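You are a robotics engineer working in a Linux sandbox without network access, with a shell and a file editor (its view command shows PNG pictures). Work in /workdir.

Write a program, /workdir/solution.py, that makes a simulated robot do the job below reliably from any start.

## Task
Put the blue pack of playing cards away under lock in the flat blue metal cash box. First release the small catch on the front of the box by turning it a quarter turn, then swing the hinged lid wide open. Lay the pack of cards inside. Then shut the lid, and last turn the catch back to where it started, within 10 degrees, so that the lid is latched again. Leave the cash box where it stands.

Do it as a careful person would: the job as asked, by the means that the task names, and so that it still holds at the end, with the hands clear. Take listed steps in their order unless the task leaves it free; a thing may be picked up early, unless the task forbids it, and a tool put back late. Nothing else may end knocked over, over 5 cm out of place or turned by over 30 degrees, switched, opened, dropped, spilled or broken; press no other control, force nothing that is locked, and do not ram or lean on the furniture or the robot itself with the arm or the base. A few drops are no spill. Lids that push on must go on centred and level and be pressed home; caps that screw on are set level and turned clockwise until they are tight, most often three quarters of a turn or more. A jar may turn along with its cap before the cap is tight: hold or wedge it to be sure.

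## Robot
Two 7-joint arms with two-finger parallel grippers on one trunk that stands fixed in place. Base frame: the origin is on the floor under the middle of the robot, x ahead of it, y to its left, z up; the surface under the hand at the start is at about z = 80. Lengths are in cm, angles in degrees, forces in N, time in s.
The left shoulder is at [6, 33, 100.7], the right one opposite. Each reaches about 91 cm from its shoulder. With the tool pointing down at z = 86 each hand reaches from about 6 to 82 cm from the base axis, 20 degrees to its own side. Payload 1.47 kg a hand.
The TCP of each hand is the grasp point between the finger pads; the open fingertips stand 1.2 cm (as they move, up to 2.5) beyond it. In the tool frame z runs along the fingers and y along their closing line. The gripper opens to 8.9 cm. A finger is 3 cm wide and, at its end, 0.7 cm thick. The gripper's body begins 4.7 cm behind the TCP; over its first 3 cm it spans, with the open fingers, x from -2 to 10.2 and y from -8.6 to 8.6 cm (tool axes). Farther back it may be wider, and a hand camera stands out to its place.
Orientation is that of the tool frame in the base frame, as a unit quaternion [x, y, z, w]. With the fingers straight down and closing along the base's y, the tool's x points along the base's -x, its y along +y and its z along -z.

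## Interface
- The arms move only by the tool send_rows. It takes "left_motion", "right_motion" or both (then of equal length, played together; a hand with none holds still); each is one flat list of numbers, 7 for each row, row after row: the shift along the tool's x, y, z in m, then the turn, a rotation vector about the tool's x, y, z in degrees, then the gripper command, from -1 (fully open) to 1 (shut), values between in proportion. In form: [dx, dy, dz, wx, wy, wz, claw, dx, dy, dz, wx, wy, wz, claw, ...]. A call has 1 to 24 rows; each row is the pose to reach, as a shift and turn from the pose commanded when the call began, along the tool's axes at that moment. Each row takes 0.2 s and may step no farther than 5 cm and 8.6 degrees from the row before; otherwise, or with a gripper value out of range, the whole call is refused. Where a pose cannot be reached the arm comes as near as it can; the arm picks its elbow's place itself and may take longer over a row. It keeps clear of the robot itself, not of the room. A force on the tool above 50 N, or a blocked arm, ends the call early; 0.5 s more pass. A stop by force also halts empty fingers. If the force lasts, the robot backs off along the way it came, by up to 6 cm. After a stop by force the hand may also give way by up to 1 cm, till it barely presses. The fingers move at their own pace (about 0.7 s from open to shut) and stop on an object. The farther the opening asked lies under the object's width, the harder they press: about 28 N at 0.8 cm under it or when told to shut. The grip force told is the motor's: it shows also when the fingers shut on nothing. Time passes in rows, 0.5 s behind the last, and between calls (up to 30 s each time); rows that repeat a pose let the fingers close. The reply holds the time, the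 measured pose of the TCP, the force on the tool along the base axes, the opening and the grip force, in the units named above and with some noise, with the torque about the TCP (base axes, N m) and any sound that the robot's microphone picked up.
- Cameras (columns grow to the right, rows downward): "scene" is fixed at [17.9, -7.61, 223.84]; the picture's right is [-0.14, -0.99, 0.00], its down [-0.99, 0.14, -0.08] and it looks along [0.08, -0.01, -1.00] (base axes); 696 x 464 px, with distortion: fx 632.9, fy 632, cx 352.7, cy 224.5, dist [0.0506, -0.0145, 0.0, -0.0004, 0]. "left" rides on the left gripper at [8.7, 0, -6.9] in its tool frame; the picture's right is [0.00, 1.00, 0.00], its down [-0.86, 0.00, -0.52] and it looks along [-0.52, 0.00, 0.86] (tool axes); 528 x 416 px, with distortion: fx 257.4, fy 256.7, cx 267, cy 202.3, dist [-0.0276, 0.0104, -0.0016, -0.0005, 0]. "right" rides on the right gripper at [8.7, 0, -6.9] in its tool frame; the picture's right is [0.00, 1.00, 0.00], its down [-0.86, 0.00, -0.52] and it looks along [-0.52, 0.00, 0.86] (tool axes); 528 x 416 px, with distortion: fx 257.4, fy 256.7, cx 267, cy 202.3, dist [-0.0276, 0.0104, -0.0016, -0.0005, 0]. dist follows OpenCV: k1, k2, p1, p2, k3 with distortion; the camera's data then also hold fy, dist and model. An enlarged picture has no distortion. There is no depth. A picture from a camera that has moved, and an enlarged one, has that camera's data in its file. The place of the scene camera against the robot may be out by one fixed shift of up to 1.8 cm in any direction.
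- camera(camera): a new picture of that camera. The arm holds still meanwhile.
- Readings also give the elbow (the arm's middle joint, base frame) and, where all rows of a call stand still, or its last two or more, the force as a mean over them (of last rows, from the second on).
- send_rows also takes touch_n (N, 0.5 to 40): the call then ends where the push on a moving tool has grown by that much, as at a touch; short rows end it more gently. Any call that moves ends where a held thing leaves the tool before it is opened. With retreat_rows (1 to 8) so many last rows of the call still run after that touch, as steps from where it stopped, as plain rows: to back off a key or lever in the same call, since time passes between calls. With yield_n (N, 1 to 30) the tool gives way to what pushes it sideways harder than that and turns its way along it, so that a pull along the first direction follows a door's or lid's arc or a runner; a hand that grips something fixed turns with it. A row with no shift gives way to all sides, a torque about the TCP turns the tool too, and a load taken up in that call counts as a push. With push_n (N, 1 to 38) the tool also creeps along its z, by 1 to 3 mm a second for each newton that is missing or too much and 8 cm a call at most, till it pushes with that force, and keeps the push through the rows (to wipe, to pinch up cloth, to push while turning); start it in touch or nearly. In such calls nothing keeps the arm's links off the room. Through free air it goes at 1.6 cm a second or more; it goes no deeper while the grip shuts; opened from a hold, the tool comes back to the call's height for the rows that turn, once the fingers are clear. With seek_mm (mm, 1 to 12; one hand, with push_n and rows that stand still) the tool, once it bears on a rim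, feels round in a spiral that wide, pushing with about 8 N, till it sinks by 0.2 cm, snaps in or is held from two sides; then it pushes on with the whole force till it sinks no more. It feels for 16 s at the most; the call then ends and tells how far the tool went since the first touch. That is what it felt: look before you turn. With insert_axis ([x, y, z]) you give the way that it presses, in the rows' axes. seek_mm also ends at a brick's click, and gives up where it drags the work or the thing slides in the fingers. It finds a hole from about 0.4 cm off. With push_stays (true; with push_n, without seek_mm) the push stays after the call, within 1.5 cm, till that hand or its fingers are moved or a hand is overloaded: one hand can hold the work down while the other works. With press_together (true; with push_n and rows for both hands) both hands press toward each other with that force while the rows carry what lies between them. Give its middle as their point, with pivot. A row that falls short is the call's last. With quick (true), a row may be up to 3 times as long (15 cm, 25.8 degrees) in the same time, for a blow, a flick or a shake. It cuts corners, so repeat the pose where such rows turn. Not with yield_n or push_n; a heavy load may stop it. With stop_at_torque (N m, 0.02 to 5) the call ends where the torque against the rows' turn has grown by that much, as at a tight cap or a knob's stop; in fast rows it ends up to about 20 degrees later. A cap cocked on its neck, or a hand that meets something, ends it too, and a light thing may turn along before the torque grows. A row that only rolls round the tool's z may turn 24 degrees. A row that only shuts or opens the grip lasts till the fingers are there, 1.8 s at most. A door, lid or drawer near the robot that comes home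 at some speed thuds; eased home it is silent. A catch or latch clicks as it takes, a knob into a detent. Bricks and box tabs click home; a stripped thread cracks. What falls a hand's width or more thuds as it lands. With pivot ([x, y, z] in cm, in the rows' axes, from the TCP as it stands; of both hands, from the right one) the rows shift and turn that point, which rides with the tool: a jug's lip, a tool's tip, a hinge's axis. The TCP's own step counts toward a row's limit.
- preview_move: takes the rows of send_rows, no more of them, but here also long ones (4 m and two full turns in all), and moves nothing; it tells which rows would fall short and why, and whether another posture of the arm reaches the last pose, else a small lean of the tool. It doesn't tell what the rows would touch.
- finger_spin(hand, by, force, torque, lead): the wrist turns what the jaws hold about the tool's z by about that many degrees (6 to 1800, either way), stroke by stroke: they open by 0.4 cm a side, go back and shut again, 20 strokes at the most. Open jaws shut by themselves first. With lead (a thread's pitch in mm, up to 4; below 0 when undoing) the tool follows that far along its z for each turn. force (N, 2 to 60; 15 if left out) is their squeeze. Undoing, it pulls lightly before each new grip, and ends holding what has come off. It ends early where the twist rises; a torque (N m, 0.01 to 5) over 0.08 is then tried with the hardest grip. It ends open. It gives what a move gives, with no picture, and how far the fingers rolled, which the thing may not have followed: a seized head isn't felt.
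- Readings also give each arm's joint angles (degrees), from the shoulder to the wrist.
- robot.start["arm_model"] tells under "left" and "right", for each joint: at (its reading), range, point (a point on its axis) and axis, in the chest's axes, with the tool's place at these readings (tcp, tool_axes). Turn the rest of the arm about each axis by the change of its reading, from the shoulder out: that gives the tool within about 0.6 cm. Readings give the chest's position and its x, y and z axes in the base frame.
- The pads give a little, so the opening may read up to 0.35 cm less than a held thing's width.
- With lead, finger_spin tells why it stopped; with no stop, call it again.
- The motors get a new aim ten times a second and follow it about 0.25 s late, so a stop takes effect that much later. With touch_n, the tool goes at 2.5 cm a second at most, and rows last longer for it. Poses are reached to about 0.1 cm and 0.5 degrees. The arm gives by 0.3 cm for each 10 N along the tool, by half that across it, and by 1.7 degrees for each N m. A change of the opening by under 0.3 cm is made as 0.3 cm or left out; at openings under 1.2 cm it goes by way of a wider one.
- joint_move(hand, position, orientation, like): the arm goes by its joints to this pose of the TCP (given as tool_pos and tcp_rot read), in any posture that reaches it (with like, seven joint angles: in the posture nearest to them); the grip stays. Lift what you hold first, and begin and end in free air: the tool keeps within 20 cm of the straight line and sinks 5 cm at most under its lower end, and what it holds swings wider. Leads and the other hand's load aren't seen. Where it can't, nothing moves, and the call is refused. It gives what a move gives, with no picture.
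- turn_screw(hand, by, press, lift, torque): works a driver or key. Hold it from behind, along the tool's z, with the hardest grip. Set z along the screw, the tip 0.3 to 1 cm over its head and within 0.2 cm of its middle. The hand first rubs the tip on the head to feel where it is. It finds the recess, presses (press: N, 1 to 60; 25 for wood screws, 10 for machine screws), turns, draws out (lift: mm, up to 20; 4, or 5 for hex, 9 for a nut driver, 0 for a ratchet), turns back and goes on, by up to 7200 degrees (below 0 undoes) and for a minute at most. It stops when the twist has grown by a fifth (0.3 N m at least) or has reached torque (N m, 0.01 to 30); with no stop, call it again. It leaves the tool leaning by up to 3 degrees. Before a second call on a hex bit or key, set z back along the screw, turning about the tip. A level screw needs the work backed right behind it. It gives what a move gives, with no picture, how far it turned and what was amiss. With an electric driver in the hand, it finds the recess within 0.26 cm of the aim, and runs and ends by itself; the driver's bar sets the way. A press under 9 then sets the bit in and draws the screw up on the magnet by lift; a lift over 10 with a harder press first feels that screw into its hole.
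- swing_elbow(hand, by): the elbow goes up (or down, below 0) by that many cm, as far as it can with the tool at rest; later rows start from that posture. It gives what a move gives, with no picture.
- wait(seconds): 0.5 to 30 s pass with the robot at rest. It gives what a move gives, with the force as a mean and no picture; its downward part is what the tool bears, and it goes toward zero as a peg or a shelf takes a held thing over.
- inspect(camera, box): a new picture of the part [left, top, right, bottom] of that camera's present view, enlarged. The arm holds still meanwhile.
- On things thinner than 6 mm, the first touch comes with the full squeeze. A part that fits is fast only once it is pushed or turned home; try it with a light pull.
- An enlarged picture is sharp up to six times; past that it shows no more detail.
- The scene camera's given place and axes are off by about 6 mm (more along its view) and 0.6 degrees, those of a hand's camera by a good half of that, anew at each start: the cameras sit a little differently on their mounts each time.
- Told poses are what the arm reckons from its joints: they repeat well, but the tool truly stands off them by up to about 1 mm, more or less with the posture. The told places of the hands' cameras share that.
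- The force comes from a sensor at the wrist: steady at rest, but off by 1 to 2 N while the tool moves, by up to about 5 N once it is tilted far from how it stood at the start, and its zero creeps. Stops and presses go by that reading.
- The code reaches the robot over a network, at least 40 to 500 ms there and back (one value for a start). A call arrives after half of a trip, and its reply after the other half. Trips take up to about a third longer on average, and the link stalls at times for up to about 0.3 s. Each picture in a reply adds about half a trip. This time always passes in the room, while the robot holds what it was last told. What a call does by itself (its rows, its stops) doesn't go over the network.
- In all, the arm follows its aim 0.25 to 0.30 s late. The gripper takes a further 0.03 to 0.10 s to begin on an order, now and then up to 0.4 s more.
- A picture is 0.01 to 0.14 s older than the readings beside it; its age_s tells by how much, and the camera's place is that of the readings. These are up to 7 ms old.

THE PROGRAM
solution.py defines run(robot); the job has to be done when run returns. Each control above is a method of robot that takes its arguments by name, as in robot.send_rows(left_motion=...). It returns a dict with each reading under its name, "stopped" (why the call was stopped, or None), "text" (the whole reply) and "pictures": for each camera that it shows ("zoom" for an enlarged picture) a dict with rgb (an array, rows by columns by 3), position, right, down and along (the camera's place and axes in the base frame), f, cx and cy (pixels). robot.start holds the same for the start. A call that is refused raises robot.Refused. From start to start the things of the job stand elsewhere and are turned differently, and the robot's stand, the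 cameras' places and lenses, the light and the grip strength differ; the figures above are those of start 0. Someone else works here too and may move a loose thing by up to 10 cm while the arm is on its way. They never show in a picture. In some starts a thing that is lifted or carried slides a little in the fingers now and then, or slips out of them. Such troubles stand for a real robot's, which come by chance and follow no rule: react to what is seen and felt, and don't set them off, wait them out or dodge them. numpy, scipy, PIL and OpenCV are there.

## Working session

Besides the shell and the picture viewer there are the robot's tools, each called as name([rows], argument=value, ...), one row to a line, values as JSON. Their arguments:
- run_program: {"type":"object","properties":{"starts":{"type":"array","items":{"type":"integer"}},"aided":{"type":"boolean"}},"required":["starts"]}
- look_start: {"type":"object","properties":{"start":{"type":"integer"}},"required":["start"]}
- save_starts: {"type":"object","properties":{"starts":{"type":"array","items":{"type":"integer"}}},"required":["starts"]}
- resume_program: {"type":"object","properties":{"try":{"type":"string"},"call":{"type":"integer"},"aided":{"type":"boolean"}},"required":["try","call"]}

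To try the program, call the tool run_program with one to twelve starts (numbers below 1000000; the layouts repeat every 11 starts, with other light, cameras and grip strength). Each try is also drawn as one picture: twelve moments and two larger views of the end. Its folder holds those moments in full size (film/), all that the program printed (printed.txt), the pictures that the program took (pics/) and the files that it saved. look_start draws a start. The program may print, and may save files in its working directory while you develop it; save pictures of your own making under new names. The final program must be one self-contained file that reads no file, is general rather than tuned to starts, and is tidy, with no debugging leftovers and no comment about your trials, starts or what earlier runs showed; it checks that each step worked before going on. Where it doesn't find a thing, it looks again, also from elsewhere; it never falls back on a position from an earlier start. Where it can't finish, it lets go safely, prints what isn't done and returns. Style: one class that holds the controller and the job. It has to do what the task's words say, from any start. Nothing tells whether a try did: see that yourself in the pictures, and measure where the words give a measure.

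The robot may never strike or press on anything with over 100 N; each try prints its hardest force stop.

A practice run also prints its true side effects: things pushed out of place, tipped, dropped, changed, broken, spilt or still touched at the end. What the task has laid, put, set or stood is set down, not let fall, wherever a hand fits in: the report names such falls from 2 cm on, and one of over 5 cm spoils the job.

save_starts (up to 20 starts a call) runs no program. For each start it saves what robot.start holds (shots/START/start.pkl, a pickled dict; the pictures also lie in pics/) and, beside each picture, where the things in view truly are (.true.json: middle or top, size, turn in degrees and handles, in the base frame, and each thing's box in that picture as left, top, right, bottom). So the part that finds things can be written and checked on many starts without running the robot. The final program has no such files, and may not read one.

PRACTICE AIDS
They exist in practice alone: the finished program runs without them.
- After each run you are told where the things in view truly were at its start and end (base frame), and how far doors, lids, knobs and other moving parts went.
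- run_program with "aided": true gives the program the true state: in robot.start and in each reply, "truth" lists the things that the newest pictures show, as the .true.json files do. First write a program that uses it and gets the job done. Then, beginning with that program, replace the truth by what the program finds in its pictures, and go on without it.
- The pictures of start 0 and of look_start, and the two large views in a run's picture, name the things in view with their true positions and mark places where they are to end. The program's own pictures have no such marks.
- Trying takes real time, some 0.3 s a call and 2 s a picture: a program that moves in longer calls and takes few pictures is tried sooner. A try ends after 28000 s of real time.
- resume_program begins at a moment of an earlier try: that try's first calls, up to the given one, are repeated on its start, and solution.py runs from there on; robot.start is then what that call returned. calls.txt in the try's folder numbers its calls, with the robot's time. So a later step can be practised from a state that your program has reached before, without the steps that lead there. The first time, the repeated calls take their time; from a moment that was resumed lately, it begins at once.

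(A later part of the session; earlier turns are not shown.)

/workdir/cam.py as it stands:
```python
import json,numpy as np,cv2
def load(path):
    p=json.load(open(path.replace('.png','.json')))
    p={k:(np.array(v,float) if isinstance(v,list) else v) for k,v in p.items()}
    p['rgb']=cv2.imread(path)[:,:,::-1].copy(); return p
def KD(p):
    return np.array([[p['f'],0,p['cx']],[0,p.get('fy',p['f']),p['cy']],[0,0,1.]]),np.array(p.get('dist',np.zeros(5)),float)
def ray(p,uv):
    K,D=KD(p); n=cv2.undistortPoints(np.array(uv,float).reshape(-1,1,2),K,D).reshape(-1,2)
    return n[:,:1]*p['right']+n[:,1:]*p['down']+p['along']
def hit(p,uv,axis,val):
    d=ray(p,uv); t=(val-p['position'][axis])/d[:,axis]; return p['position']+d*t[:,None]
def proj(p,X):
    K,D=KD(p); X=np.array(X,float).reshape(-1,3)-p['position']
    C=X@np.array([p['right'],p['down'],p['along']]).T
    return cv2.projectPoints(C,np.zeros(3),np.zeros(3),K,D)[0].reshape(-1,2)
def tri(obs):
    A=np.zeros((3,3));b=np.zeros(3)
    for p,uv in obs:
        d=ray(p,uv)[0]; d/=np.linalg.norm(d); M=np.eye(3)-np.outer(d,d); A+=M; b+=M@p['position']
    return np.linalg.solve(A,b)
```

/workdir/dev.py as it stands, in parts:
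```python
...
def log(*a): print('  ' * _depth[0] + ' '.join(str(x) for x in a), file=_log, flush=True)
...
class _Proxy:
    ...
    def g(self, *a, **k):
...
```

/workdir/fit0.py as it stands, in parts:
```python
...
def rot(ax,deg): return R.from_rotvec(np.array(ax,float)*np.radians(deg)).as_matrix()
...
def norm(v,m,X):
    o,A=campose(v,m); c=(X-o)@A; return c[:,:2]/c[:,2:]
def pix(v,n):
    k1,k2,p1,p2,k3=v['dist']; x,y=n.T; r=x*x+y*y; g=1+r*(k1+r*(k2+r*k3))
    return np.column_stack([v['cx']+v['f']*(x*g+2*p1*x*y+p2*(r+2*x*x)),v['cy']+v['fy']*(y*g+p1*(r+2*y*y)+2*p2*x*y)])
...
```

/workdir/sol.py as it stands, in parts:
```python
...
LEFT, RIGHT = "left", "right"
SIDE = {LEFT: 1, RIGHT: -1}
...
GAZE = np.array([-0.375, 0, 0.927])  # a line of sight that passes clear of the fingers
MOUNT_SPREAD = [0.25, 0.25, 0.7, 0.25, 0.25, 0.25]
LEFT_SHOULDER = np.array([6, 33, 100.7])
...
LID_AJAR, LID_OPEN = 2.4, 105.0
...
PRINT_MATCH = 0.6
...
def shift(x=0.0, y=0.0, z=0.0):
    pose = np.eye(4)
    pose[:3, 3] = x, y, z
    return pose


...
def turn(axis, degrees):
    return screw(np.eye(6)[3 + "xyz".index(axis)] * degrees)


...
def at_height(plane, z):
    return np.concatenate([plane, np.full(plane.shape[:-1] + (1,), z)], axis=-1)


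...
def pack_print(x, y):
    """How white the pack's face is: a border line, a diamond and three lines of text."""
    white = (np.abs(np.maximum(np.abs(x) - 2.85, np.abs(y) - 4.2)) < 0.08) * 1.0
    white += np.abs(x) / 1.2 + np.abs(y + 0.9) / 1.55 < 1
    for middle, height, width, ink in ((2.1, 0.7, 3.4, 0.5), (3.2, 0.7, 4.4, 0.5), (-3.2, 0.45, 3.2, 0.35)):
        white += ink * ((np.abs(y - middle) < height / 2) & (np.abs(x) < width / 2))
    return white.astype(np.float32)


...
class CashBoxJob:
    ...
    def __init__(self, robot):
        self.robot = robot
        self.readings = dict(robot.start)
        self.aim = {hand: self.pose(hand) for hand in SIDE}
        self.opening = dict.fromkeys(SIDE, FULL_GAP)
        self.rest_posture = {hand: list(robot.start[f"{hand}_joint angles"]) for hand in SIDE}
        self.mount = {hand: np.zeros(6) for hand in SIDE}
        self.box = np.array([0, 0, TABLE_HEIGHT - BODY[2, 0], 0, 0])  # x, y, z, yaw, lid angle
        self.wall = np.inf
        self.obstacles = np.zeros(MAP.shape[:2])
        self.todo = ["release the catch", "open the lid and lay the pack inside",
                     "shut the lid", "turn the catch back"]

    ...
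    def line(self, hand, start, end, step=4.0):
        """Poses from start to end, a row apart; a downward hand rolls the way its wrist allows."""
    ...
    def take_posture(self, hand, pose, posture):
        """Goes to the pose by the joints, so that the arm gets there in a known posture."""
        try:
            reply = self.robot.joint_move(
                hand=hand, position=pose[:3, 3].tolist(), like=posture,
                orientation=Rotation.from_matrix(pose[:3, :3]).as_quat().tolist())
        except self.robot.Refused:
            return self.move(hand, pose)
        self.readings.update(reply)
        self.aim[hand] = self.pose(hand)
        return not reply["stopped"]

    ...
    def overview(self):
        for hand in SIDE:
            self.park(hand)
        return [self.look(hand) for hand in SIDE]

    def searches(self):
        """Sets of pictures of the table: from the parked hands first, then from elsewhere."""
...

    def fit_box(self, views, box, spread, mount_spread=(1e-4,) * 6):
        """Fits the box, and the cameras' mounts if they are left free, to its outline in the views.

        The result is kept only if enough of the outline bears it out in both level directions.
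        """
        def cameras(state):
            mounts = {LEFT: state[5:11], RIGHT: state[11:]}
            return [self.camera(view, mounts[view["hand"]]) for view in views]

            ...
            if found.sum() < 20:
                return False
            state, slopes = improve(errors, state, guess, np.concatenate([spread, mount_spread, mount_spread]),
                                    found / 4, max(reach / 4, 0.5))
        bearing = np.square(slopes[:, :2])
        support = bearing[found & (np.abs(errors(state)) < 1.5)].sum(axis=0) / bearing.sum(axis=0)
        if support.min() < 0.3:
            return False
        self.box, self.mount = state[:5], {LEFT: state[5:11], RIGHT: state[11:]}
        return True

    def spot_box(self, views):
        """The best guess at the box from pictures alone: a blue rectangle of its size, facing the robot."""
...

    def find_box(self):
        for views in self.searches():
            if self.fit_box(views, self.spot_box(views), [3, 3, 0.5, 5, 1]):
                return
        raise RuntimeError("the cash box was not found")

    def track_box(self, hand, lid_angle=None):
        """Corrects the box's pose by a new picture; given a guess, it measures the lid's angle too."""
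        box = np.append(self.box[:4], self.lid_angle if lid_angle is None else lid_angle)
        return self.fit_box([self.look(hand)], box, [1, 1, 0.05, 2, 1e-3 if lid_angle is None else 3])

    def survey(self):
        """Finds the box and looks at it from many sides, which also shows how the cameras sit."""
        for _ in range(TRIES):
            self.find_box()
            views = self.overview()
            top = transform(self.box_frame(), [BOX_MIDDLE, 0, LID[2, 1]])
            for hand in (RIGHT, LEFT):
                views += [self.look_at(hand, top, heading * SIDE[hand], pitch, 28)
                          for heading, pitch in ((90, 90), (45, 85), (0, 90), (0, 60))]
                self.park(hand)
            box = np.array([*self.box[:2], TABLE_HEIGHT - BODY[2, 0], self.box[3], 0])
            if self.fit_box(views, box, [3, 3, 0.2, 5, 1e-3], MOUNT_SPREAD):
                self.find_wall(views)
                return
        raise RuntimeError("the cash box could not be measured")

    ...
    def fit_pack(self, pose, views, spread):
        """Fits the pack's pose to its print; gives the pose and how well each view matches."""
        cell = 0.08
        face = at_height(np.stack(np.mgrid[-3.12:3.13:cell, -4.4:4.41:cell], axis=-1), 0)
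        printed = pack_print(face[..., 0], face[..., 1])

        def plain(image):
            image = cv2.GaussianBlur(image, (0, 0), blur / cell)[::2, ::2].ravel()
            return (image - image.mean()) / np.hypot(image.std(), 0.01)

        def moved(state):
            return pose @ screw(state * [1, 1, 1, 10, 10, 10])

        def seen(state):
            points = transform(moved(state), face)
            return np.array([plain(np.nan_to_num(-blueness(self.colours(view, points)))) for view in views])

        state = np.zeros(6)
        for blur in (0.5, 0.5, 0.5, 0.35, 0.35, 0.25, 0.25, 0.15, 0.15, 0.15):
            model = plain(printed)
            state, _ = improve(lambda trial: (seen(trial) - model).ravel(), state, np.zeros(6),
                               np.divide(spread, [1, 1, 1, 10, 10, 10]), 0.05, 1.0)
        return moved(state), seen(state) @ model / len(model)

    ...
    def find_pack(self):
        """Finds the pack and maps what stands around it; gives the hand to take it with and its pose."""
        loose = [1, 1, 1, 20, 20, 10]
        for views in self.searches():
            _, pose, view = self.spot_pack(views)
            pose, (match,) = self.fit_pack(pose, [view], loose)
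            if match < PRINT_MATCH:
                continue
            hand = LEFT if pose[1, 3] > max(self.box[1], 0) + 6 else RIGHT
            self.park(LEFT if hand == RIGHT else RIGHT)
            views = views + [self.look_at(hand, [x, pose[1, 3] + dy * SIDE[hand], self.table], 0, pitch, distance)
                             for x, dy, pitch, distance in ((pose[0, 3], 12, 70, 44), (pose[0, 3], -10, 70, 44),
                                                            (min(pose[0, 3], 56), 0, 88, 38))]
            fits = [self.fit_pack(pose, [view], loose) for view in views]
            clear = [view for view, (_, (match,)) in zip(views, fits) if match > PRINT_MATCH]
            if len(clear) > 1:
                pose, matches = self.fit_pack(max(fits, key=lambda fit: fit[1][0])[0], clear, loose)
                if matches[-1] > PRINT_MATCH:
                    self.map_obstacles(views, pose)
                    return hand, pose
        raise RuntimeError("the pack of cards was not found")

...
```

```bash
cd /workdir && ls runs | tail -3 && cut -c1-190 runs/013_start7/log.txt | grep -v 'send_ .* F \[-\?0\.[0-9], -\?0\.[0-9], -\?0\.[0-9]\] gap 8.89 q [^>]*$' | grep -v ' camera ' | head -230
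```

```text
012_start6
012_start9
013_start7
* survey
  * find_box
    * park left
      #1 send_ l 5 [35.99, 27.99, 115.91] F [0.1, -0.2, -0.1] gap 8.87 q [43, -33, -21, 112, -11, 98, -156] 
      #2 joint l 0 [35.97, 28.01, 116.01] F [-0.1, 0.0, 0.0] gap 8.87 q [48, -34, -24, 112, -13, 99, -154] 
      #3 send_ l 2 [35.98, 27.99, 116.0] F [0.0, -0.1, 0.0] gap 8.87 q [48, -34, -24, 112, -13, 99, -154] 
    * park right
      #4 send_ r 5 [35.99, -28.0, 116.0] F [0.3, 0.4, 0.1] gap 8.87 q [47, -34, -23, 112, -13, 99, -154] 
      #5 joint r 0 [36.01, -27.99, 116.03] F [0.0, -0.1, 0.2] gap 8.87 q [49, -34, -24, 112, -13, 99, -153] 
      #6 send_ r 2 [36.01, -27.98, 116.02] F [-0.1, -0.2, 0.3] gap 8.87 q [49, -34, -24, 112, -13, 99, -153] 
    = spot_box [36.12  1.   82.9   0.    0.  ] (0.1s) 
    = fit_box False [ 0.   0.  82.9  0.   0. ] truth [36.6, 1.5, 82.9] -90.0 -0.0 catch 0.0 
    #9 send_ r 9 [40.19, 0.02, 113.84] F [-0.2, -0.1, 0.2] gap 8.87 q [56, 1, -13, 87, 0, 91, -136] 
    = spot_box [36.12  1.5  82.9   0.    0.  ] (0.1s) 
    = fit_box True [36.39  1.61 82.59 -0.16 -0.01] truth [36.6, 1.5, 82.9] -90.0 -0.0 catch 0.0 
  * park left
  * park right
    #11 send_ r 8 [35.95, -27.94, 115.99] F [0.0, -0.1, 0.2] gap 8.87 q [49, -34, -24, 112, -13, 99, -153] 
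    #12 joint r 0 [35.96, -27.94, 115.99] F [0.0, -0.1, 0.3] gap 8.87 q [49, -34, -24, 112, -13, 99, -153] 
    #13 send_ r 2 [35.96, -27.93, 115.99] F [0.1, -0.1, 0.2] gap 8.87 q [49, -34, -24, 112, -13, 99, -153] 
  #16 send_ r 14 [45.03, 3.3, 106.8] F [0.1, -0.2, -0.2] gap 8.87 q [47, 11, -5, 86, 1, 82, -47] 
  #18 send_ r 9 [42.47, 4.03, 106.67] F [-0.2, -0.1, 0.0] gap 8.87 q [47, 8, 0, 90, -5, 81, -86] 
  #20 send_ r 9 [43.23, 1.65, 106.83] F [-0.1, 0.0, 0.1] gap 8.87 q [41, 5, 1, 93, 0, 80, -137] 
  #22 send_ r 6 [33.89, 1.5, 103.46] F [-0.1, -0.1, 0.0] gap 8.87 q [51, -18, 10, 131, -28, 55, -104] 
  * park right
    #24 send_ r 9 [36.04, -27.95, 116.12] F [-0.1, -0.1, 0.0] gap 8.87 q [45, -58, -14, 136, -29, 76, -143] 
    #25 joint r 0 [36.01, -28.03, 115.93] F [0.0, -0.1, -0.1] gap 8.87 q [51, -35, -25, 112, -14, 99, -152] 
    #26 send_ r 2 [36.0, -28.02, 116.03] F [-0.1, -0.2, 0.0] gap 8.87 q [51, -35, -25, 112, -14, 100, -152] 
  #27 send_ l 14 [45.01, -0.24, 106.81] F [0.2, 0.1, -0.1] gap 8.87 q [45, 6, -5, 92, 0, 81, -49] 
  #29 send_ l 9 [42.49, -0.86, 106.68] F [0.1, -0.3, 0.0] gap 8.87 q [45, 3, 0, 96, -5, 79, -89] 
  #31 send_ l 9 [43.22, 1.65, 106.83] F [-0.3, 0.0, 0.1] gap 8.87 q [41, 1, -1, 98, 0, 79, -139] 
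  #33 send_ l 6 [33.91, 1.61, 103.33] F [0.2, -0.1, 0.2] gap 8.87 q [49, -24, 9, 136, -27, 53, -108] 
  * park left
    #35 send_ l 8 [36.03, 27.9, 116.06] F [0.3, 0.0, -0.3] gap 8.87 q [44, -58, -13, 136, -29, 76, -144] 
    #36 joint l 0 [36.05, 28.0, 115.97] F [-0.1, 0.0, 0.1] gap 8.87 q [49, -35, -24, 112, -14, 99, -153] 
    #37 send_ l 2 [36.04, 28.0, 115.97] F [-0.2, 0.0, 0.1] gap 8.87 q [49, -35, -24, 112, -14, 99, -153] 
  = fit_box True [36.61  1.48 83.01 -0.02 -0.  ] truth [36.6, 1.5, 82.9] -90.0 -0.0 catch 0.0 {'left': array([ 0.09,  0.18, -0.12, -0.08,  0.23,  0.05]), 'right': array([-0.16,  0.32, -0.23,
  = wall 42.5
* turn_catch 0.00 90.00
  * hold_catch 0.00
    * park right
    #38 joint l 0 [30.55, 1.43, 94.99] F [0.1, -0.2, 0.1] gap 8.87 q [66, -21, 2, 149, -54, 48, -74] 
    = fit_box True [36.62  1.55 83.03 -0.53 -0.  ] truth [36.6, 1.5, 82.9] -90.0 -0.0 catch 0.0 
    #40 send_ l 5 [29.46, 1.67, 84.75] F [-0.1, -0.2, -0.1] gap 8.87 q [67, 8, 18, 151, -89, 72, -21] 
    = fit_box True [36.55  1.46 82.99  0.18 -0.  ] truth [36.6, 1.5, 82.9] -90.0 -0.0 catch 0.0 
    #42 send_ l 2 [29.45, 1.65, 84.77] F [0.0, -0.5, 0.1] gap 3.0 q [67, 8, 18, 151, -89, 72, -21] 
    #43 send_ l 4 [29.36, 1.51, 84.67] F [0.0, -0.2, 0.2] gap 3.0 q [67, 9, 18, 150, -88, 73, -21] 
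    #44 send_ l 8 [33.15, 1.44, 83.45] F [0.0, 0.2, 0.1] gap 3.0 q [63, 12, 14, 148, -95, 71, -20] 
    #45 send_ l 2 [33.2, 1.44, 83.42] F [0.6, 0.0, -0.1] gap 0.61 q [63, 13, 14, 148, -96, 71, -19] 
  #46 send_ l 18 [33.21, 1.88, 82.93] F [0.4, 1.0, 0.3] gap 0.61 q [65, 26, 14, 157, -120, 96, 89] 
* unsnap_lid
  #47 send_ r 12 [34.59, 1.46, 92.79] F [-0.1, -0.3, -0.2] gap 8.87 q [58, -4, -5, 130, -9, 49, -121] 
  = fit_box True [36.73  1.43 83.02  0.26 -0.  ] truth [36.6, 1.4, 82.9] -90.0 -0.0 catch 90.0 
  #49 send_ r 1 [34.71, 1.44, 90.31] F [0.1, 0.0, 0.2] gap 8.87 q [58, -2, -5, 132, -9, 46, -121] 
  #50 send_ r 7 [34.76, 1.43, 87.66] F [-0.3, -0.2, 0.3] gap 8.87 q [58, 0, -5, 134, -9, 40, -120] 
  #51 send_ r 2 [34.76, 1.42, 87.64] F [-0.2, 0.9, 1.0] gap 6.99 q [58, 0, -5, 134, -9, 41, -121] 
  #52 send_ r 11 [35.07, 1.44, 89.34] F [-0.9, -2.2, -1.4] gap 6.99 q [56, 0, -6, 129, -2, 47, -127] 
  #53 send_ r 4 [34.93, 1.39, 88.74] F [-0.9, 0.5, -1.5] gap 6.99 q [57, 0, -5, 131, -5, 45, -125] 
  #54 send_ r 2 [34.94, 1.47, 88.78] F [0.1, -0.1, 0.2] gap 8.87 q [57, 0, -5, 131, -5, 45, -125] 
  #55 send_ r 2 [34.73, 1.39, 93.77] F [0.0, -0.1, 0.0] gap 8.83 q [57, -5, -4, 129, -8, 51, -122] 
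  = fit_box True [36.73  1.37 83.02  0.1   2.49] truth [36.6, 1.4, 82.9] -90.0 2.4 catch 90.0 
  #57 send_ r 3 [34.72, 1.38, 103.75] F [0.0, -0.2, -0.1] gap 8.83 q [56, -9, -3, 117, -7, 68, -124] 
  * park right
    #58 send_ r 8 [36.06, -28.0, 115.93] F [0.1, 0.1, 0.0] gap 8.83 q [49, -41, -21, 118, -18, 93, -150] 
    #59 joint r 0 [35.95, -28.01, 116.01] F [-0.2, 0.5, 0.2] gap 8.87 q [50, -35, -24, 112, -14, 99, -153] 
    #60 send_ r 2 [35.99, -27.98, 115.98] F [-0.1, -0.1, 0.1] gap 8.87 q [50, -35, -24, 112, -14, 99, -153] 
  #61 send_ l 2 [33.21, 1.84, 82.93] F [-0.5, -0.6, 0.4] gap 2.79 q [65, 25, 13, 157, -120, 96, 89] 
  #62 send_ l 2 [29.14, 1.83, 82.97] F [-0.2, -0.5, 0.2] gap 2.79 q [69, 26, 19, 158, -112, 99, 89] 
  #63 send_ l 14 [30.75, 1.37, 95.0] F [0.0, 0.1, 0.2] gap 2.79 q [61, -20, 6, 149, -53, 47, -75] 
* find_pack
  * park left
    #64 send_ l 9 [35.99, 28.01, 116.1] F [0.0, -0.2, 0.0] gap 2.79 q [58, -70, -16, 144, -47, 76, -130] 
    #65 joint l 0 [36.02, 28.05, 115.97] F [0.2, -0.2, -0.2] gap 2.79 q [49, -35, -24, 112, -14, 99, -153] 
    #66 send_ l 2 [36.01, 28.05, 115.95] F [0.1, -0.2, -0.2] gap 8.83 q [49, -35, -24, 112, -14, 99, -153] 
  * park right
  = spot_pack [0.84,<[ 52.75 -18.25  82.02] yaw 0.0 tilt 0.0>,view] (3.0s) 
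  = fit_pack [<[ 52.78 -18.19  81.88] yaw 2.3 tilt 3.1>,[0.86]] (0.0s) 
  * park left
  #69 send_ r 4 [33.83, -30.15, 109.28] F [0.1, -0.2, 0.1] gap 8.87 q [43, -61, -18, 143, -26, 79, -147] 
  #71 send_ r 7 [33.96, -8.15, 109.32] F [0.1, -0.1, 0.0] gap 8.83 q [51, -31, -1, 130, -17, 69, -124] 
  #73 send_ r 5 [46.34, -18.27, 108.28] F [-0.3, 0.0, 0.2] gap 8.83 q [47, -12, -24, 110, -6, 79, -154] 
  = fit_pack [<[ 52.78 -18.57  81.95] yaw 8.1 tilt 14.3>,[0.67]] (0.0s) 
  = fit_pack [<[ 52.83 -18.17  81.8 ] yaw 2.6 tilt 3.0>,[0.86]] (0.0s) 
  = fit_pack [<[ 52.96 -18.09  81.73] yaw 3.4 tilt 1.2>,[0.85]] (0.0s) 
  = fit_pack [<[ 53.23 -18.39  81.46] yaw 3.7 tilt 1.4>,[0.84]] (0.0s) 
  = fit_pack [<[ 53.   -18.23  81.44] yaw 3.0 tilt 0.4>,[0.91]] (0.0s) 
  = fit_pack [<[ 52.73 -18.23  81.98] yaw 3.5 tilt 2.0>,[0.58 0.86 0.85 0.84 0.9 ]] (0.2s) 
= find_pack [right,<[ 52.73 -18.23  81.98] yaw 3.5 tilt 2.0>] (4.0s) ('truth', [52.7, -18.0, 80.9], 3.0, 0)
= grasps [[<[ 52.83 -19.73  82.31] yaw -86.6 tilt 2.0>,7.80],[<[ 52.83 -19.73  82.31] yaw -86.6 tilt 2.0>,8.90]..52] (0.0s) 
* swing_lid 105.00
  * come_to_lip arr(20,)
    * park right
      #75 send_ r 5 [35.9, -27.99, 115.94] F [0.2, 0.3, -0.1] gap 8.83 q [43, -35, -20, 114, -12, 97, -155] 
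      #76 joint r 0 [35.96, -28.07, 115.95] F [0.0, 0.0, 0.1] gap 8.87 q [49, -35, -24, 112, -14, 99, -153] 
      #77 send_ r 2 [35.96, -28.02, 115.95] F [0.0, 0.1, 0.3] gap 8.87 q [49, -35, -24, 112, -14, 99, -153] 
    #78 joint l 0 [30.66, 1.3, 95.01] F [-0.1, -0.1, -0.1] gap 8.83 q [65, -20, 2, 149, -54, 48, -75] 
    = fit_box True [36.62  1.21 83.05  1.06  2.49] truth [36.6, 1.4, 82.9] -90.0 2.4 catch 90.0 
    #80 send_ l 2 [30.69, 1.38, 95.01] F [0.0, 0.0, 0.1] gap 2.56 q [65, -20, 2, 149, -54, 48, -75] 
    #81 send_ l 14 [29.78, 2.04, 87.99] F [-0.2, -0.1, 0.3] gap 2.56 q [63, 12, 25, 158, -102, 90, 78] 
    = fit_box True [36.52  1.19 83.05  0.9   2.  ] truth [36.6, 1.4, 82.9] -90.0 2.4 catch 90.0 
  = come_to_lip True (0.1s) 
  #83 send_ l 10 [33.65, 1.98, 87.68] F [0.0, -0.6, 0.0] gap 2.56 q [59, 12, 21, 157, -111, 88, 78] 
  #84 send_ l 2 [33.62, 1.98, 87.68] F [-0.2, -0.6, -0.1] gap 0.8 q [59, 12, 21, 157, -111, 88, 78] 
  #85 send_ l 2 [33.62, 1.98, 87.68] F [0.0, -0.6, -0.1] gap 1.27 q [59, 12, 21, 157, -111, 88, 78] 
  * sweep_lid 104.50
    #86 send_ l 24 [44.4, 2.24, 103.3] F [-0.6, -0.4, -0.7] gap 1.27 q [65, -19, -24, 137, -30, 30, -31] 
    #87 send_ l 20 [59.92, 3.49, 104.5] F [0.8, -0.3, 0.3] gap 1.31 q [46, 34, -48, 73, 61, 95, -85] 
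  #88 send_ l 2 [59.89, 3.48, 104.53] F [-0.2, -0.4, 0.0] gap 2.6 q [45, 34, -47, 73, 61, 95, -85] 
  #89 send_ l 2 [60.88, 3.49, 108.4] F [-0.2, 0.0, -0.2] gap 2.6 q [40, 36, -46, 62, 62, 100, -80] 
  = fit_box True [ 36.82   1.48  83.05   0.29 104.16] truth [36.6, 1.4, 82.9] -90.0 105.0 catch 90.0 
  #91 send_ l 3 [56.42, 11.7, 115.5] F [-0.3, -1.0, -0.1] gap 2.6 q [40, 24, -51, 69, 57, 109, -82] 
* find_pack
  * park left
    #92 send_ l 7 [36.09, 27.94, 116.03] F [-0.2, -0.5, 0.1] gap 2.6 q [45, -33, -44, 113, 17, 99, -74] 
    #93 joint l 0 [35.98, 28.01, 115.97] F [-0.4, -0.1, 0.0] gap 2.6 q [50, -35, -24, 112, -14, 99, -153] 
    #94 send_ l 2 [35.99, 28.01, 115.97] F [-0.3, -0.1, 0.0] gap 8.87 q [50, -35, -24, 112, -14, 99, -153] 
  * park right
  = spot_pack [0.83,<[ 52.75 -18.25  82.05] yaw 0.0 tilt 0.0>,view] (1.5s) 
  = fit_pack [<[ 52.81 -18.19  81.8 ] yaw 3.3 tilt 2.2>,[0.86]] (0.0s) 
  * park left
  #97 send_ r 4 [33.93, -30.08, 109.35] F [0.0, 0.0, 0.3] gap 8.87 q [42, -61, -18, 143, -26, 79, -147] 
  #99 send_ r 7 [33.88, -8.22, 109.4] F [0.0, 0.0, 0.0] gap 8.87 q [51, -31, 0, 130, -16, 69, -124] 
  #101 send_ r 5 [46.34, -18.21, 108.32] F [-0.1, -0.1, 0.4] gap 8.87 q [47, -12, -23, 110, -5, 79, -155] 
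  = fit_pack [<[ 52.6  -17.98  82.12] yaw 7.0 tilt 7.9>,[0.72]] (0.0s) 
  = fit_pack [<[ 52.91 -18.16  81.65] yaw 3.7 tilt 2.0>,[0.86]] (0.0s) 
  = fit_pack [<[ 53.   -18.08  81.68] yaw 3.4 tilt 2.5>,[0.84]] (0.0s) 
  = fit_pack [<[ 53.22 -18.37  81.44] yaw 3.9 tilt 1.6>,[0.84]] (0.0s) 
  = fit_pack [<[ 53.01 -18.2   81.46] yaw 3.9 tilt 2.0>,[0.91]] (0.0s) 
  = fit_pack [<[ 52.71 -18.23  82.02] yaw 4.3 tilt 2.8>,[0.7  0.86 0.84 0.84 0.89]] (0.2s) 
= find_pack [right,<[ 52.71 -18.23  82.02] yaw 4.3 tilt 2.8>] (2.3s) ('truth', [52.7, -18.0, 80.9], 3.0, 0)
= grasps [[<[ 52.75 -18.57  82.69] yaw 93.8 tilt 17.4>,7.80],[<[ 52.72 -18.25  82.38] yaw -85.8 tilt 2.8>,7.80]..56] (0.0s) 
* pick_up right <[ 52.71 -18.23  82.02] yaw 4.3 tilt 2.8> [[<[ 52.75 -18.57  82.69] yaw 93.8 tilt 17.4>,7.80],[<[ 52.72 -18.25  82.38] yaw -85.8 tilt 2.8>,7.80]..56]
  = route [<[ 46.34 -18.21  98.24] yaw -179.8 tilt 2.2>,<[ 52.75 -18.57  98.65] yaw 93.8 tilt 17.4>] (0.0s) 
  #103 preview every row is in reach
  #104 send_ r 19 [52.68, -18.66, 98.57] F [0.0, -0.1, 0.2] gap 8.87 q [37, 3, -28, 112, 20, 67, -92] 
  #105 send_ r 2 [52.66, -18.61, 98.58] F [-0.2, -0.1, 0.3] gap 7.75 q [37, 3, -28, 111, 20, 67, -92] 
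  #106 send_ r 18 [52.77, -18.43, 89.72] F [0.0, 0.0, 0.5] gap 7.75 q [36, 9, -26, 119, 27, 54, -100] 
  * check_pack right <[ 52.71 -18.23  82.02] yaw 4.3 tilt 2.8> [1,1,0.05,0.50,0.50,5]
    = fit_pack [<[ 52.74 -18.27  82.01] yaw 3.1 tilt 2.9>,[0.93]] (0.0s) 
  = check_pack <[ 52.74 -18.27  82.01] yaw 3.1 tilt 2.9> (0.1s) ('truth', [52.7, -18.0, 80.9], 3.0, 0)
  #108 send_ r 9 [52.77, -18.66, 85.57] F [0.1, -0.1, 0.4] gap 7.75 q [39, 14, -29, 121, 32, 50, -104] 
  * check_pack right <[ 52.71 -18.23  82.02] yaw 4.3 tilt 2.8> [1,1,0.05,0.50,0.50,5]
    = fit_pack [<[ 52.75 -18.26  82.01] yaw 3.0 tilt 2.9>,[0.94]] (0.0s) 
  = check_pack <[ 52.75 -18.26  82.01] yaw 3.0 tilt 2.9> (0.1s) ('truth', [52.7, -18.0, 80.9], 3.0, 0)
  #110 send_ r 8 [52.78, -18.55, 82.69] F [-0.1, 0.2, 0.2] gap 7.75 q [38, 17, -28, 122, 36, 46, -108] 
  #111 send_ r 2 [52.81, -18.55, 82.79] F [-0.2, -0.1, 0.4] gap 6.59 q [38, 17, -28, 122, 36, 47, -108] 
= pick_up <[0.12 0.   0.74] yaw 90.0 tilt 15.0> (0.2s) 
* carry right <[0.12 0.   0.74] yaw 90.0 tilt 15.0>
  = resting_places [<[45.43 -1.47 82.2 ] yaw -104.7 tilt 0.0>,<[45.42  1.53 82.2 ] yaw 75.3 tilt 0.0>..20] (0.1s) 
  = route [<[ 52.78 -18.55  90.01] yaw 92.8 tilt 17.7>,<[ 45.53 -20.47  90.01] yaw 92.8 tilt 17.7>,<[45.13 -1.39 89.73] yaw -14.7 tilt 15.0>] (0.0s) 
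  #112 preview every row is in reach
  #113 send_ r 5 [52.76, -18.61, 90.06] F [-0.1, -0.1, -0.7] gap 6.59 q [38, 8, -29, 119, 27, 55, -99] 
  * check_pack right <[ 52.72 -18.27  89.39] yaw 3.3 tilt 3.0> [0.20,2,1,15,2,2]
    = fit_pack [<[ 52.76 -18.39  89.23] yaw 3.0 tilt 3.2>,[0.94]] (0.1s) 
  = check_pack <[ 52.76 -18.39  89.23] yaw 3.0 tilt 3.2> (0.1s) ('truth', [52.7, -18.1, 88.2], 3.0, 0)
  #115 send_ r 5 [45.5, -20.37, 89.99] F [0.0, 0.0, -0.7] gap 6.59 q [39, -6, -28, 136, 19, 50, -94] 
  * check_pack right <[ 45.5  -20.15  89.16] yaw 3.0 tilt 3.2> [0.20,2,1,15,2,2]
    = fit_pack [<[ 45.46 -20.17  89.16] yaw 2.9 tilt 3.0>,[0.95]] (0.1s) 
  = check_pack <[ 45.46 -20.17  89.16] yaw 2.9 tilt 3.0> (0.1s) ('truth', [45.4, -19.8, 88.2], 3.0, 0)
  #117 send_ r 16 [45.28, -1.42, 89.76] F [0.0, -0.4, -1.0] gap 6.59 q [39, 6, 3, 124, -19, 43, 71] 
  * check_pack right <[45.44 -1.45 88.93] yaw -105.3 tilt 1.1> [0.20,2,1,15,2,2]
    = fit_pack [<[45.47 -1.45 88.83] yaw -105.2 tilt 1.4>,[0.94]] (0.0s) 
  = check_pack <[45.47 -1.45 88.83] yaw -105.2 tilt 1.4> (0.1s) ('truth', [45.7, -1.6, 87.9], -105.0, 3)
  #119 send_ r 12 [45.21, -1.51, 83.94] F [-0.1, -0.1, -0.6] gap 6.59 q [38, 11, 2, 128, -23, 32, 75] 
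  * set_down right
    #120 send_ r 12 [45.17, -1.48, 83.39] F [0.1, -0.5, 0.2] gap 6.59 q [38, 12, 3, 128, -24, 31, 75] >>["stopped in row 5 (right hand): the force on the tool changed by as much as was asked
    #121 send_ r 2 [45.18, -1.47, 83.39] F [0.0, -0.2, 0.2] gap 7.75 q [38, 12, 2, 128, -24, 31, 75] 
* rise right
  #122 send_ r 4 [45.23, -1.55, 96.18] F [0.1, -0.2, -0.1] gap 7.75 q [37, 0, 5, 120, -15, 50, 66] 
  = route [<[45.23 -1.55 96.6 ] yaw -14.7 tilt 15.2>,<[40.82 -1.48 96.15] yaw 180.0 tilt 0.0>] (0.0s) 
  #123 send_ r 24 [41.89, -1.42, 96.24] F [-0.1, -0.3, 0.1] gap 7.75 q [36, 2, 3, 114, 3, 63, -96] 
  #124 send_ r 11 [40.91, -1.38, 110.11] F [0.2, 0.0, -0.2] gap 7.71 q [35, 0, 6, 95, 0, 85, -137] 
  #125 send_ r 2 [40.93, -1.34, 110.17] F [-0.1, -0.2, 0.1] gap 8.83 q [35, 0, 6, 95, 0, 85, -137] 
* find_pack
  * park left
  * park right
    #126 send_ r 7 [36.1, -27.9, 115.96] F [-0.1, 0.0, 0.2] gap 8.83 q [30, -30, -13, 112, -6, 98, -161] 
    #127 joint r 0 [36.03, -27.95, 116.02] F [0.0, -0.1, 0.3] gap 8.83 q [49, -35, -24, 112, -14, 99, -153] 
    #128 send_ r 2 [36.0, -28.03, 116.04] F [-0.1, -0.2, 0.2] gap 8.83 q [49, -35, -24, 112, -14, 99, -153] 
  = spot_pack [0.86,<[45.75 -1.25 82.05] yaw -104.0 tilt 0.0>,view] (1.5s) 
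  = fit_pack [<[45.87 -1.01 81.61] yaw -104.1 tilt 1.5>,[0.88]] (0.0s) 
  * park left
  #131 send_ r 6 [26.77, -13.07, 109.35] F [0.2, -0.1, 0.4] gap 8.83 q [51, -48, 3, 139, -13, 77, -124] 
  #133 send_ r 7 [27.02, 9.0, 109.3] F [0.1, 0.2, 0.2] gap 8.83 q [51, -8, 19, 108, -16, 73, -105] 
  #135 send_ r 5 [39.38, -1.05, 108.35] F [0.0, 0.1, 0.3] gap 8.83 q [41, -4, 2, 103, -1, 79, -135] 
  = fit_pack [<[45.67 -1.96 81.95] yaw -105.6 tilt 1.4>,[0.93]] (0.0s) 
  = fit_pack [<[45.99 -0.82 81.33] yaw -104.4 tilt 1.5>,[0.88]] (0.0s) 
  = fit_pack [<[46.26 -1.22 81.63] yaw -104.0 tilt 1.7>,[0.87]] (0.0s) 
  = fit_pack [<[45.96 -1.69 81.95] yaw -104.4 tilt 1.3>,[0.87]] (0.0s) 
  = fit_pack [<[45.83 -1.56 81.79] yaw -104.5 tilt 2.4>,[0.9]] (0.0s) 
  = fit_pack [<[45.48 -1.56 82.46] yaw -104.5 tilt 2.1>,[0.92 0.87 0.87 0.86 0.89]] (0.2s) 
= find_pack [right,<[45.48 -1.56 82.46] yaw -104.5 tilt 2.1>] (2.4s) ('truth', [45.6, -1.6, 81.3], -105.0, 0)
* swing_lid 0
  * come_to_lip arr(20,)
    * park left
    * park right
      #137 send_ r 8 [35.87, -27.86, 116.07] F [0.1, -0.2, 0.1] gap 8.83 q [32, -33, -13, 114, -8, 96, -160] 
      #138 joint r 0 [36.02, -28.03, 115.91] F [0.1, 0.0, 0.4] gap 8.83 q [49, -35, -24, 112, -13, 99, -153] 
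      #139 send_ r 2 [36.02, -28.02, 115.93] F [0.2, 0.0, 0.3] gap 8.83 q [49, -35, -24, 112, -13, 99, -153] 
    #142 joint l 0 [56.52, 11.72, 115.51] F [-0.4, -0.6, 0.4] gap 8.87 q [28, 20, -31, 70, 49, 104, -80] 
    #143 preview every row is in reach
    #144 send_ l 2 [56.49, 11.75, 115.48] F [-0.4, -0.6, 0.2] gap 2.56 q [28, 20, -31, 70, 49, 104, -80] 
    #145 send_ l 3 [61.13, 3.74, 108.44] F [-0.1, -0.6, 0.6] gap 2.56 q [30, 32, -27, 64, 53, 94, -78] 
    = fit_box True [ 36.83   1.46  83.06   0.22 103.99] truth [36.6, 1.4, 82.9] -90.0 105.0 catch 90.0 
  = come_to_lip True (0.1s) 
  #147 send_ l 10 [60.16, 3.7, 104.59] F [-0.3, -0.5, 0.6] gap 2.56 q [32, 29, -26, 74, 51, 88, -82] 
  #148 send_ l 2 [60.16, 3.7, 104.57] F [0.7, -0.8, 0.5] gap 0.8 q [32, 29, -26, 74, 51, 88, -82] 
  #149 send_ l 2 [60.16, 3.69, 104.57] F [-0.2, -0.4, 0.4] gap 1.27 q [32, 29, -26, 74, 51, 88, -82] 
  * sweep_lid 3.00
    #150 send_ l 24 [41.55, 2.38, 101.17] F [-0.5, -0.3, -0.5] gap 1.27 q [32, -22, 10, 147, -43, 19, -14] 
    #151 send_ l 20 [34.02, 2.27, 87.87] F [0.0, -0.3, 0.2] gap 1.27 q [12, 24, 64, 159, -120, 102, 72] 
  * press_home
    #152 send_ l 3 [33.91, 2.28, 87.52] F [0.1, -0.2, 0.4] gap 1.27 q [14, 26, 62, 159, -121, 105, 72] 
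    #153 send_ l 3 [33.91, 2.28, 87.39] F [-0.3, -0.7, 0.3] gap 1.27 q [15, 27, 61, 159, -121, 106, 72] 
    #154 send_ l 3 [33.9, 2.29, 87.27] F [-0.4, 0.5, 2.9] gap 1.31 q [16, 28, 59, 159, -122, 108, 73] 
    #155 send_ l 3 [33.9, 2.28, 87.18] F [-1.3, 0.8, 4.7] gap 1.37 q [18, 29, 58, 158, -122, 109, 73] 
    #156 send_ l 3 [33.92, 2.28, 87.08] F [-1.0, 0.6, 6.4] gap 1.41 q [18, 30, 57, 158, -122, 110, 73] 
    #157 send_ l 3 [33.91, 2.3, 86.98] F [-2.3, 1.5, 8.0] gap 1.44 q [19, 31, 56, 158, -123, 111, 74] 
    #158 send_ l 3 [33.88, 2.29, 86.52] F [-1.6, 0.5, 3.0] gap 1.31 q [20, 32, 55, 158, -124, 113, 74] >>['heard: click']
    #159 send_ l 2 [33.96, 2.29, 86.83] F [-0.2, -0.4, 0.3] gap 1.27 q [18, 30, 57, 158, -123, 110, 73] 
  #160 send_ l 2 [33.96, 2.28, 86.84] F [-0.1, -0.4, 0.3] gap 2.56 q [18, 30, 57, 158, -123, 110, 73] 
  #161 send_ l 1 [29.92, 2.32, 86.86] F [0.0, -0.6, 0.1] gap 2.56 q [24, 33, 61, 159, -115, 116, 75] 
  = fit_box True [36.71  1.09 83.05  1.32 -0.36] truth [36.8, 1.4, 82.9] -90.0 -0.0 catch 90.0 
  #163 send_ l 14 [30.73, 0.94, 95.02] F [0.1, -0.1, -0.2] gap 2.56 q [-40, 40, 121, 144, -77, 82, -60] 
* turn_catch 90.00 0.00
  * hold_catch 90.00
    * park right
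    #164 joint l 0 [30.71, 0.86, 95.13] F [-0.2, 0.1, 0.0] gap 2.56 q [66, -19, 2, 147, -54, 49, -74] 
    = fit_box True [36.91  1.54 83.1  -0.85 -0.36] truth [36.9, 1.4, 82.9] -90.0 -0.0 catch 90.0 
    #166 send_ l 5 [29.71, 1.63, 84.68] F [0.3, -0.1, 0.3] gap 2.56 q [67, 8, 17, 151, -90, 72, -21] 
```

View /workdir/runs/013_start7/film.png

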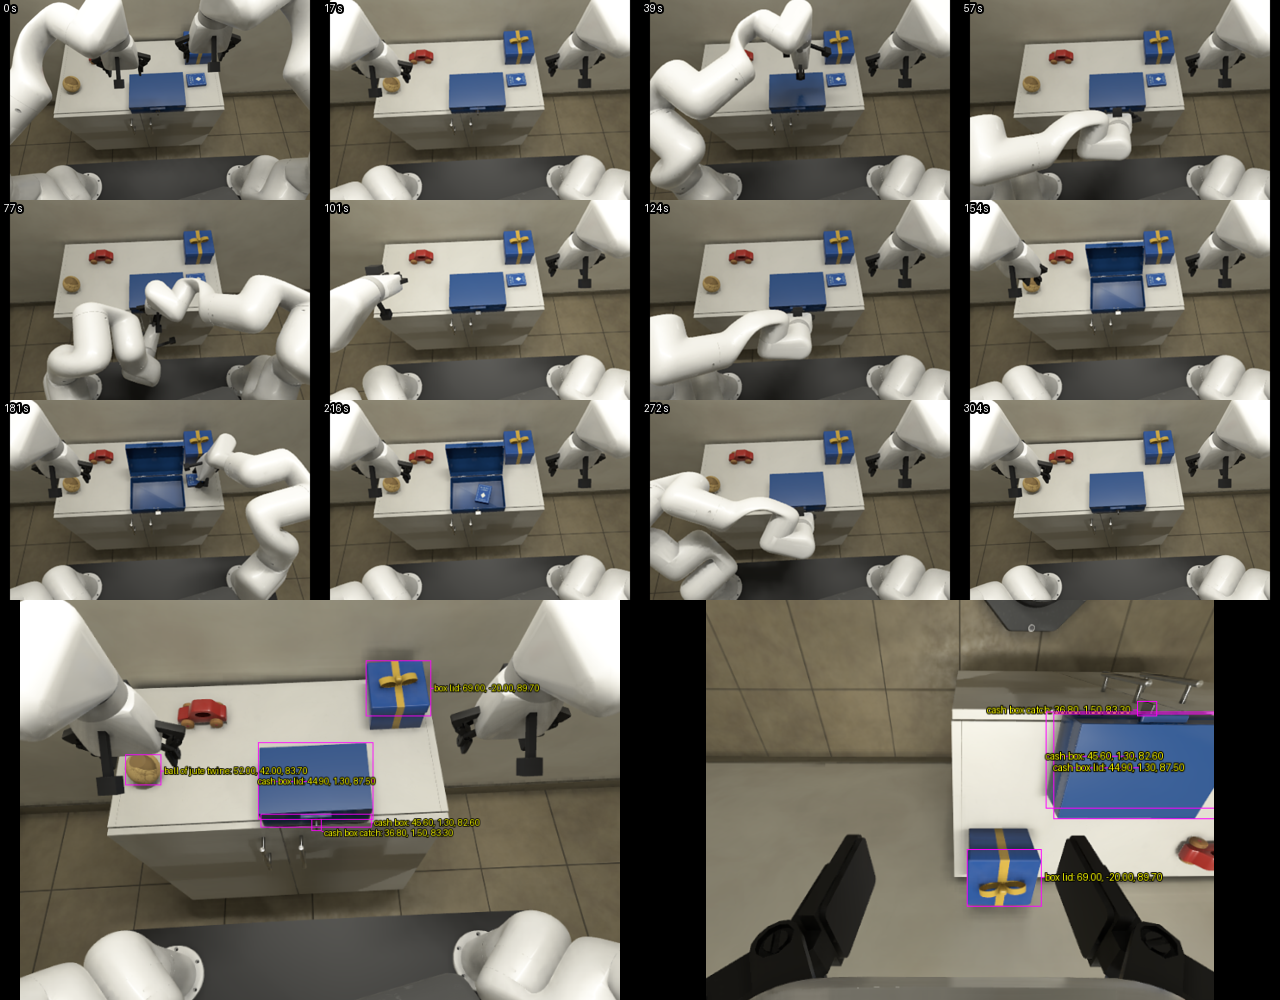

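```bash
cd /workdir
grep 'mount\|left.: array' runs/013_start7/log.txt | cut -c90-300; ls runs/013_start7/pics | grep png | tr '\n' ' '; ls runs/013_start7; python3 - <<'E'
import os; os.chdir('/workdir')
from fit0 import *
import re
m=np.array(eval(re.sub(r'array','',open('runs/013_start7/log.txt').read().split("'right': ")[1].split('}')[0])))
fs=sorted(glob.glob('runs/013_start7/pics/*right.png'))
out=[]
for f in fs:
    v=load(f)
    if v['position'][2]<98 and v['position'][1]<-5 and len(out)<2:
        print(f,v['position']); g=np.mgrid[-5.5:5.5:0.0125,-4:4:0.0125]
        X=np.stack([g[1],g[0],0*g[0]],-1).reshape(-1,3)@rot([0,0,1],3).T+[52.7,-18.0,82.0]
        uv=pix(v,norm(v,m,X)).reshape(g.shape[1:]+(2,)).astype(np.float32)
        im=cv2.remap(v['rgb'],uv[...,0],uv[...,1],cv2.INTER_CUBIC)[:,:,::-1].copy()
        for k in range(-4,5): cv2.line(im,(int((k+4)*80),0),(int((k+4)*80),880),(0,255,0),1)
        for k in range(-5,6): cv2.line(im,(0,int((k+5.5)*80)),(640,int((k+5.5)*80)),(0,255,0) if k else (0,0,255),1)
        out.append(im)
cv2.imwrite('tmp/pk.png',np.hstack(out))
E
```

```text
 0.0 {'left': array([ 0.09,  0.18, -0.12, -0.08,  0.23,  0.05]), 'right': array([-0.16,  0.32, -0.23, -0.17,  0.11, -0.2 ])}
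000_left.png 000_right.png 000_scene.png 008_left.png 009_right.png 012_right.png 017_left.png 018_right.png 021_right.png 023_right.png 026_right.png 028_right.png 035_left.png 037_left.png 040_left.png 042_left.png 049_left.png 051_left.png 060_right.png 070_right.png 084_left.png 085_right.png 088_right.png 090_right.png 092_right.png 098_left.png 102_left.png 112_left.png 119_left.png 120_right.png 122_right.png 124_right.png 127_right.png 133_right.png 135_right.png 141_right.png 143_right.png 146_right.png 158_left.png 159_right.png 162_right.png 164_right.png 166_right.png 171_left.png 172_right.png 177_left.png 195_left.png 199_left.png 201_left.png calls.txt
film
film.png
log.txt
map_102.png
map_136.png
map_74.png
pics
printed.txt
solution.py
runs/013_start7/pics/135_right.png [ 52.78 -12.37  94.75]
```

View /workdir/tmp/pk.png

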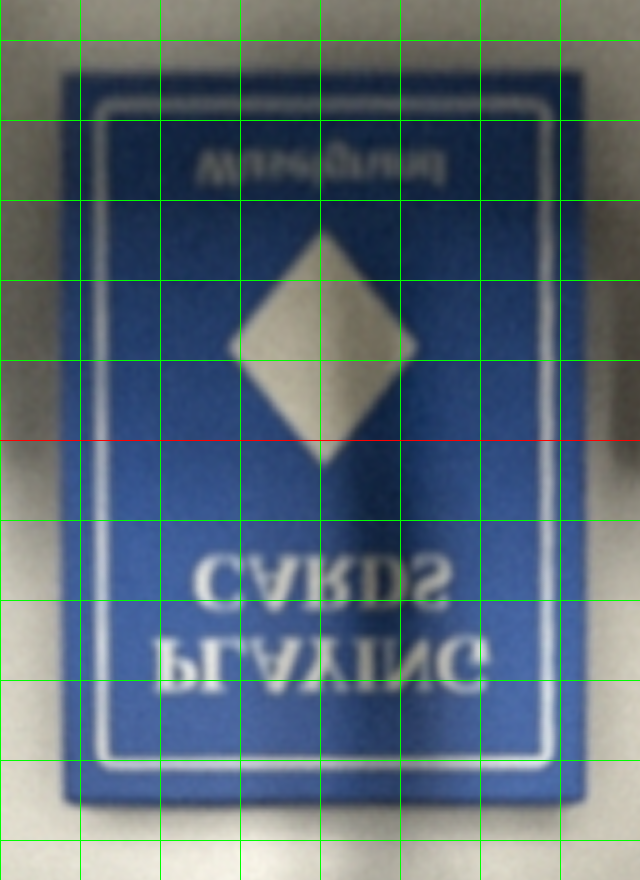

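```bash
cd /workdir && python3 - <<'E'
s=open('sol.py').read()
def rep(a,b,n=1):
    global s
    assert s.count(a)==n,(a,s.count(a)); s=s.replace(a,b)
rep("np.abs(x) - 2.85, np.abs(y) - 4.2)) < 0.08)","np.abs(x) - 2.81, np.abs(y) - 4.14)) < 0.08)")
rep("np.abs(y + 0.9) / 1.55 < 1","np.abs(y + 1.13) / 1.5 < 1")
rep("((2.1, 0.7, 3.4, 0.5), (3.2, 0.7, 4.4, 0.5), (-3.2, 0.45, 3.2, 0.35))","((1.84, 0.7, 3.3, 0.5), (2.87, 0.7, 4.3, 0.5), (-3.4, 0.45, 3.2, 0.4))")
rep("face = at_height(np.stack(np.mgrid[-3.12:3.13:cell, -4.4:4.41:cell], axis=-1), 0)","face = at_height(np.stack(np.mgrid[-3.12:3.13:cell, -4.42:4.43:cell], axis=-1), 0)")
rep("MOUNT_SPREAD = [0.25, 0.25, 0.7, 0.25, 0.25, 0.25]","MOUNT_LOOSE, MOUNT_FIXED = (0.25, 0.25, 0.7, 0.25, 0.25, 0.25), (1e-4,) * 6")
rep("mount_spread=(1e-4,) * 6","mount_spread=MOUNT_FIXED")
rep("""    def find_box(self):
        for views in self.searches():
            if self.fit_box(views, self.spot_box(views), [3, 3, 0.5, 5, 1]):""","""    def find_box(self, mount_spread=MOUNT_FIXED):
        for views in self.searches():
            if self.fit_box(views, self.spot_box(views), [3, 3, 0.05, 5, 0.5], mount_spread):""")
rep("""            self.find_box()
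            views = self.overview()""","""            self.find_box(MOUNT_LOOSE)
            views = self.overview()""")
rep("""            if self.fit_box(views, box, [3, 3, 0.2, 5, 1e-3], MOUNT_SPREAD):""","""            self.mount = {hand: np.zeros(6) for hand in SIDE}
            if self.fit_box(views, box, [3, 3, 0.2, 5, 1e-3], MOUNT_LOOSE):""")
rep("[1, 1, 0.05, 2, 1e-3 if","[1, 1, 0.03, 0.25, 1e-3 if")
rep("""        self.box, self.mount = state[:5], {LEFT: state[5:11], RIGHT: state[11:]}""","""        self.box = np.append(state[:4], np.clip(state[4], 0, LID_OPEN))
        self.mount = {LEFT: state[5:11], RIGHT: state[11:]}""")
rep("""                if matches[-1] > PRINT_MATCH:
""","""                if matches[-1] > PRINT_MATCH:
                    if pose[2, 2] > np.cos(np.radians(6)):  # it lies flat
                        pose = shift(*pose[:3, 3]) @ turn("z", np.degrees(np.arctan2(pose[1, 0], pose[0, 0])))
""")
open('sol.py','w').write(s)
E
cat > summ.py <<'E'
import sys,glob,re
for d in sorted(glob.glob(f'runs/{sys.argv[1]}_start*'),key=lambda d:int(d.split('start')[1])):
    L=open(d+'/log.txt').read().split('\n'); c=lambda k:sum(k in l for l in L)
    print(d,'calls',sum(l.strip().startswith('#') for l in L),'| pick',c('* pick_up'),'carry',c('* carry'),'drag',c('* drag'),'swing',c('* swing_lid'),'lip',c('* come_to_lip'),'hold',c('* hold_catch'),'findbox',c('* find_box'),'fitfail',c('fit_box False'),'click',c('click'),'|',[l.split()[-1] for l in L if '= wall' in l])
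    for i,l in enumerate(L):
        if any(k in l for k in('REFUSED','Traceback','Error','fit_box False','check_pack None','pick_up None')) or ('>>' in l and 'click' not in l and 'set_down' not in L[i-1]) or ('preview' in l and 'every row' not in l):
            l=l.strip(); l=re.sub(r' gap .* q ',' q ',l); print('     ',i,l[:int(sys.argv[2]) if len(sys.argv)>2 else 210])
E
cat sol.py dev.py > solution.py
```

```text
(no output)
```

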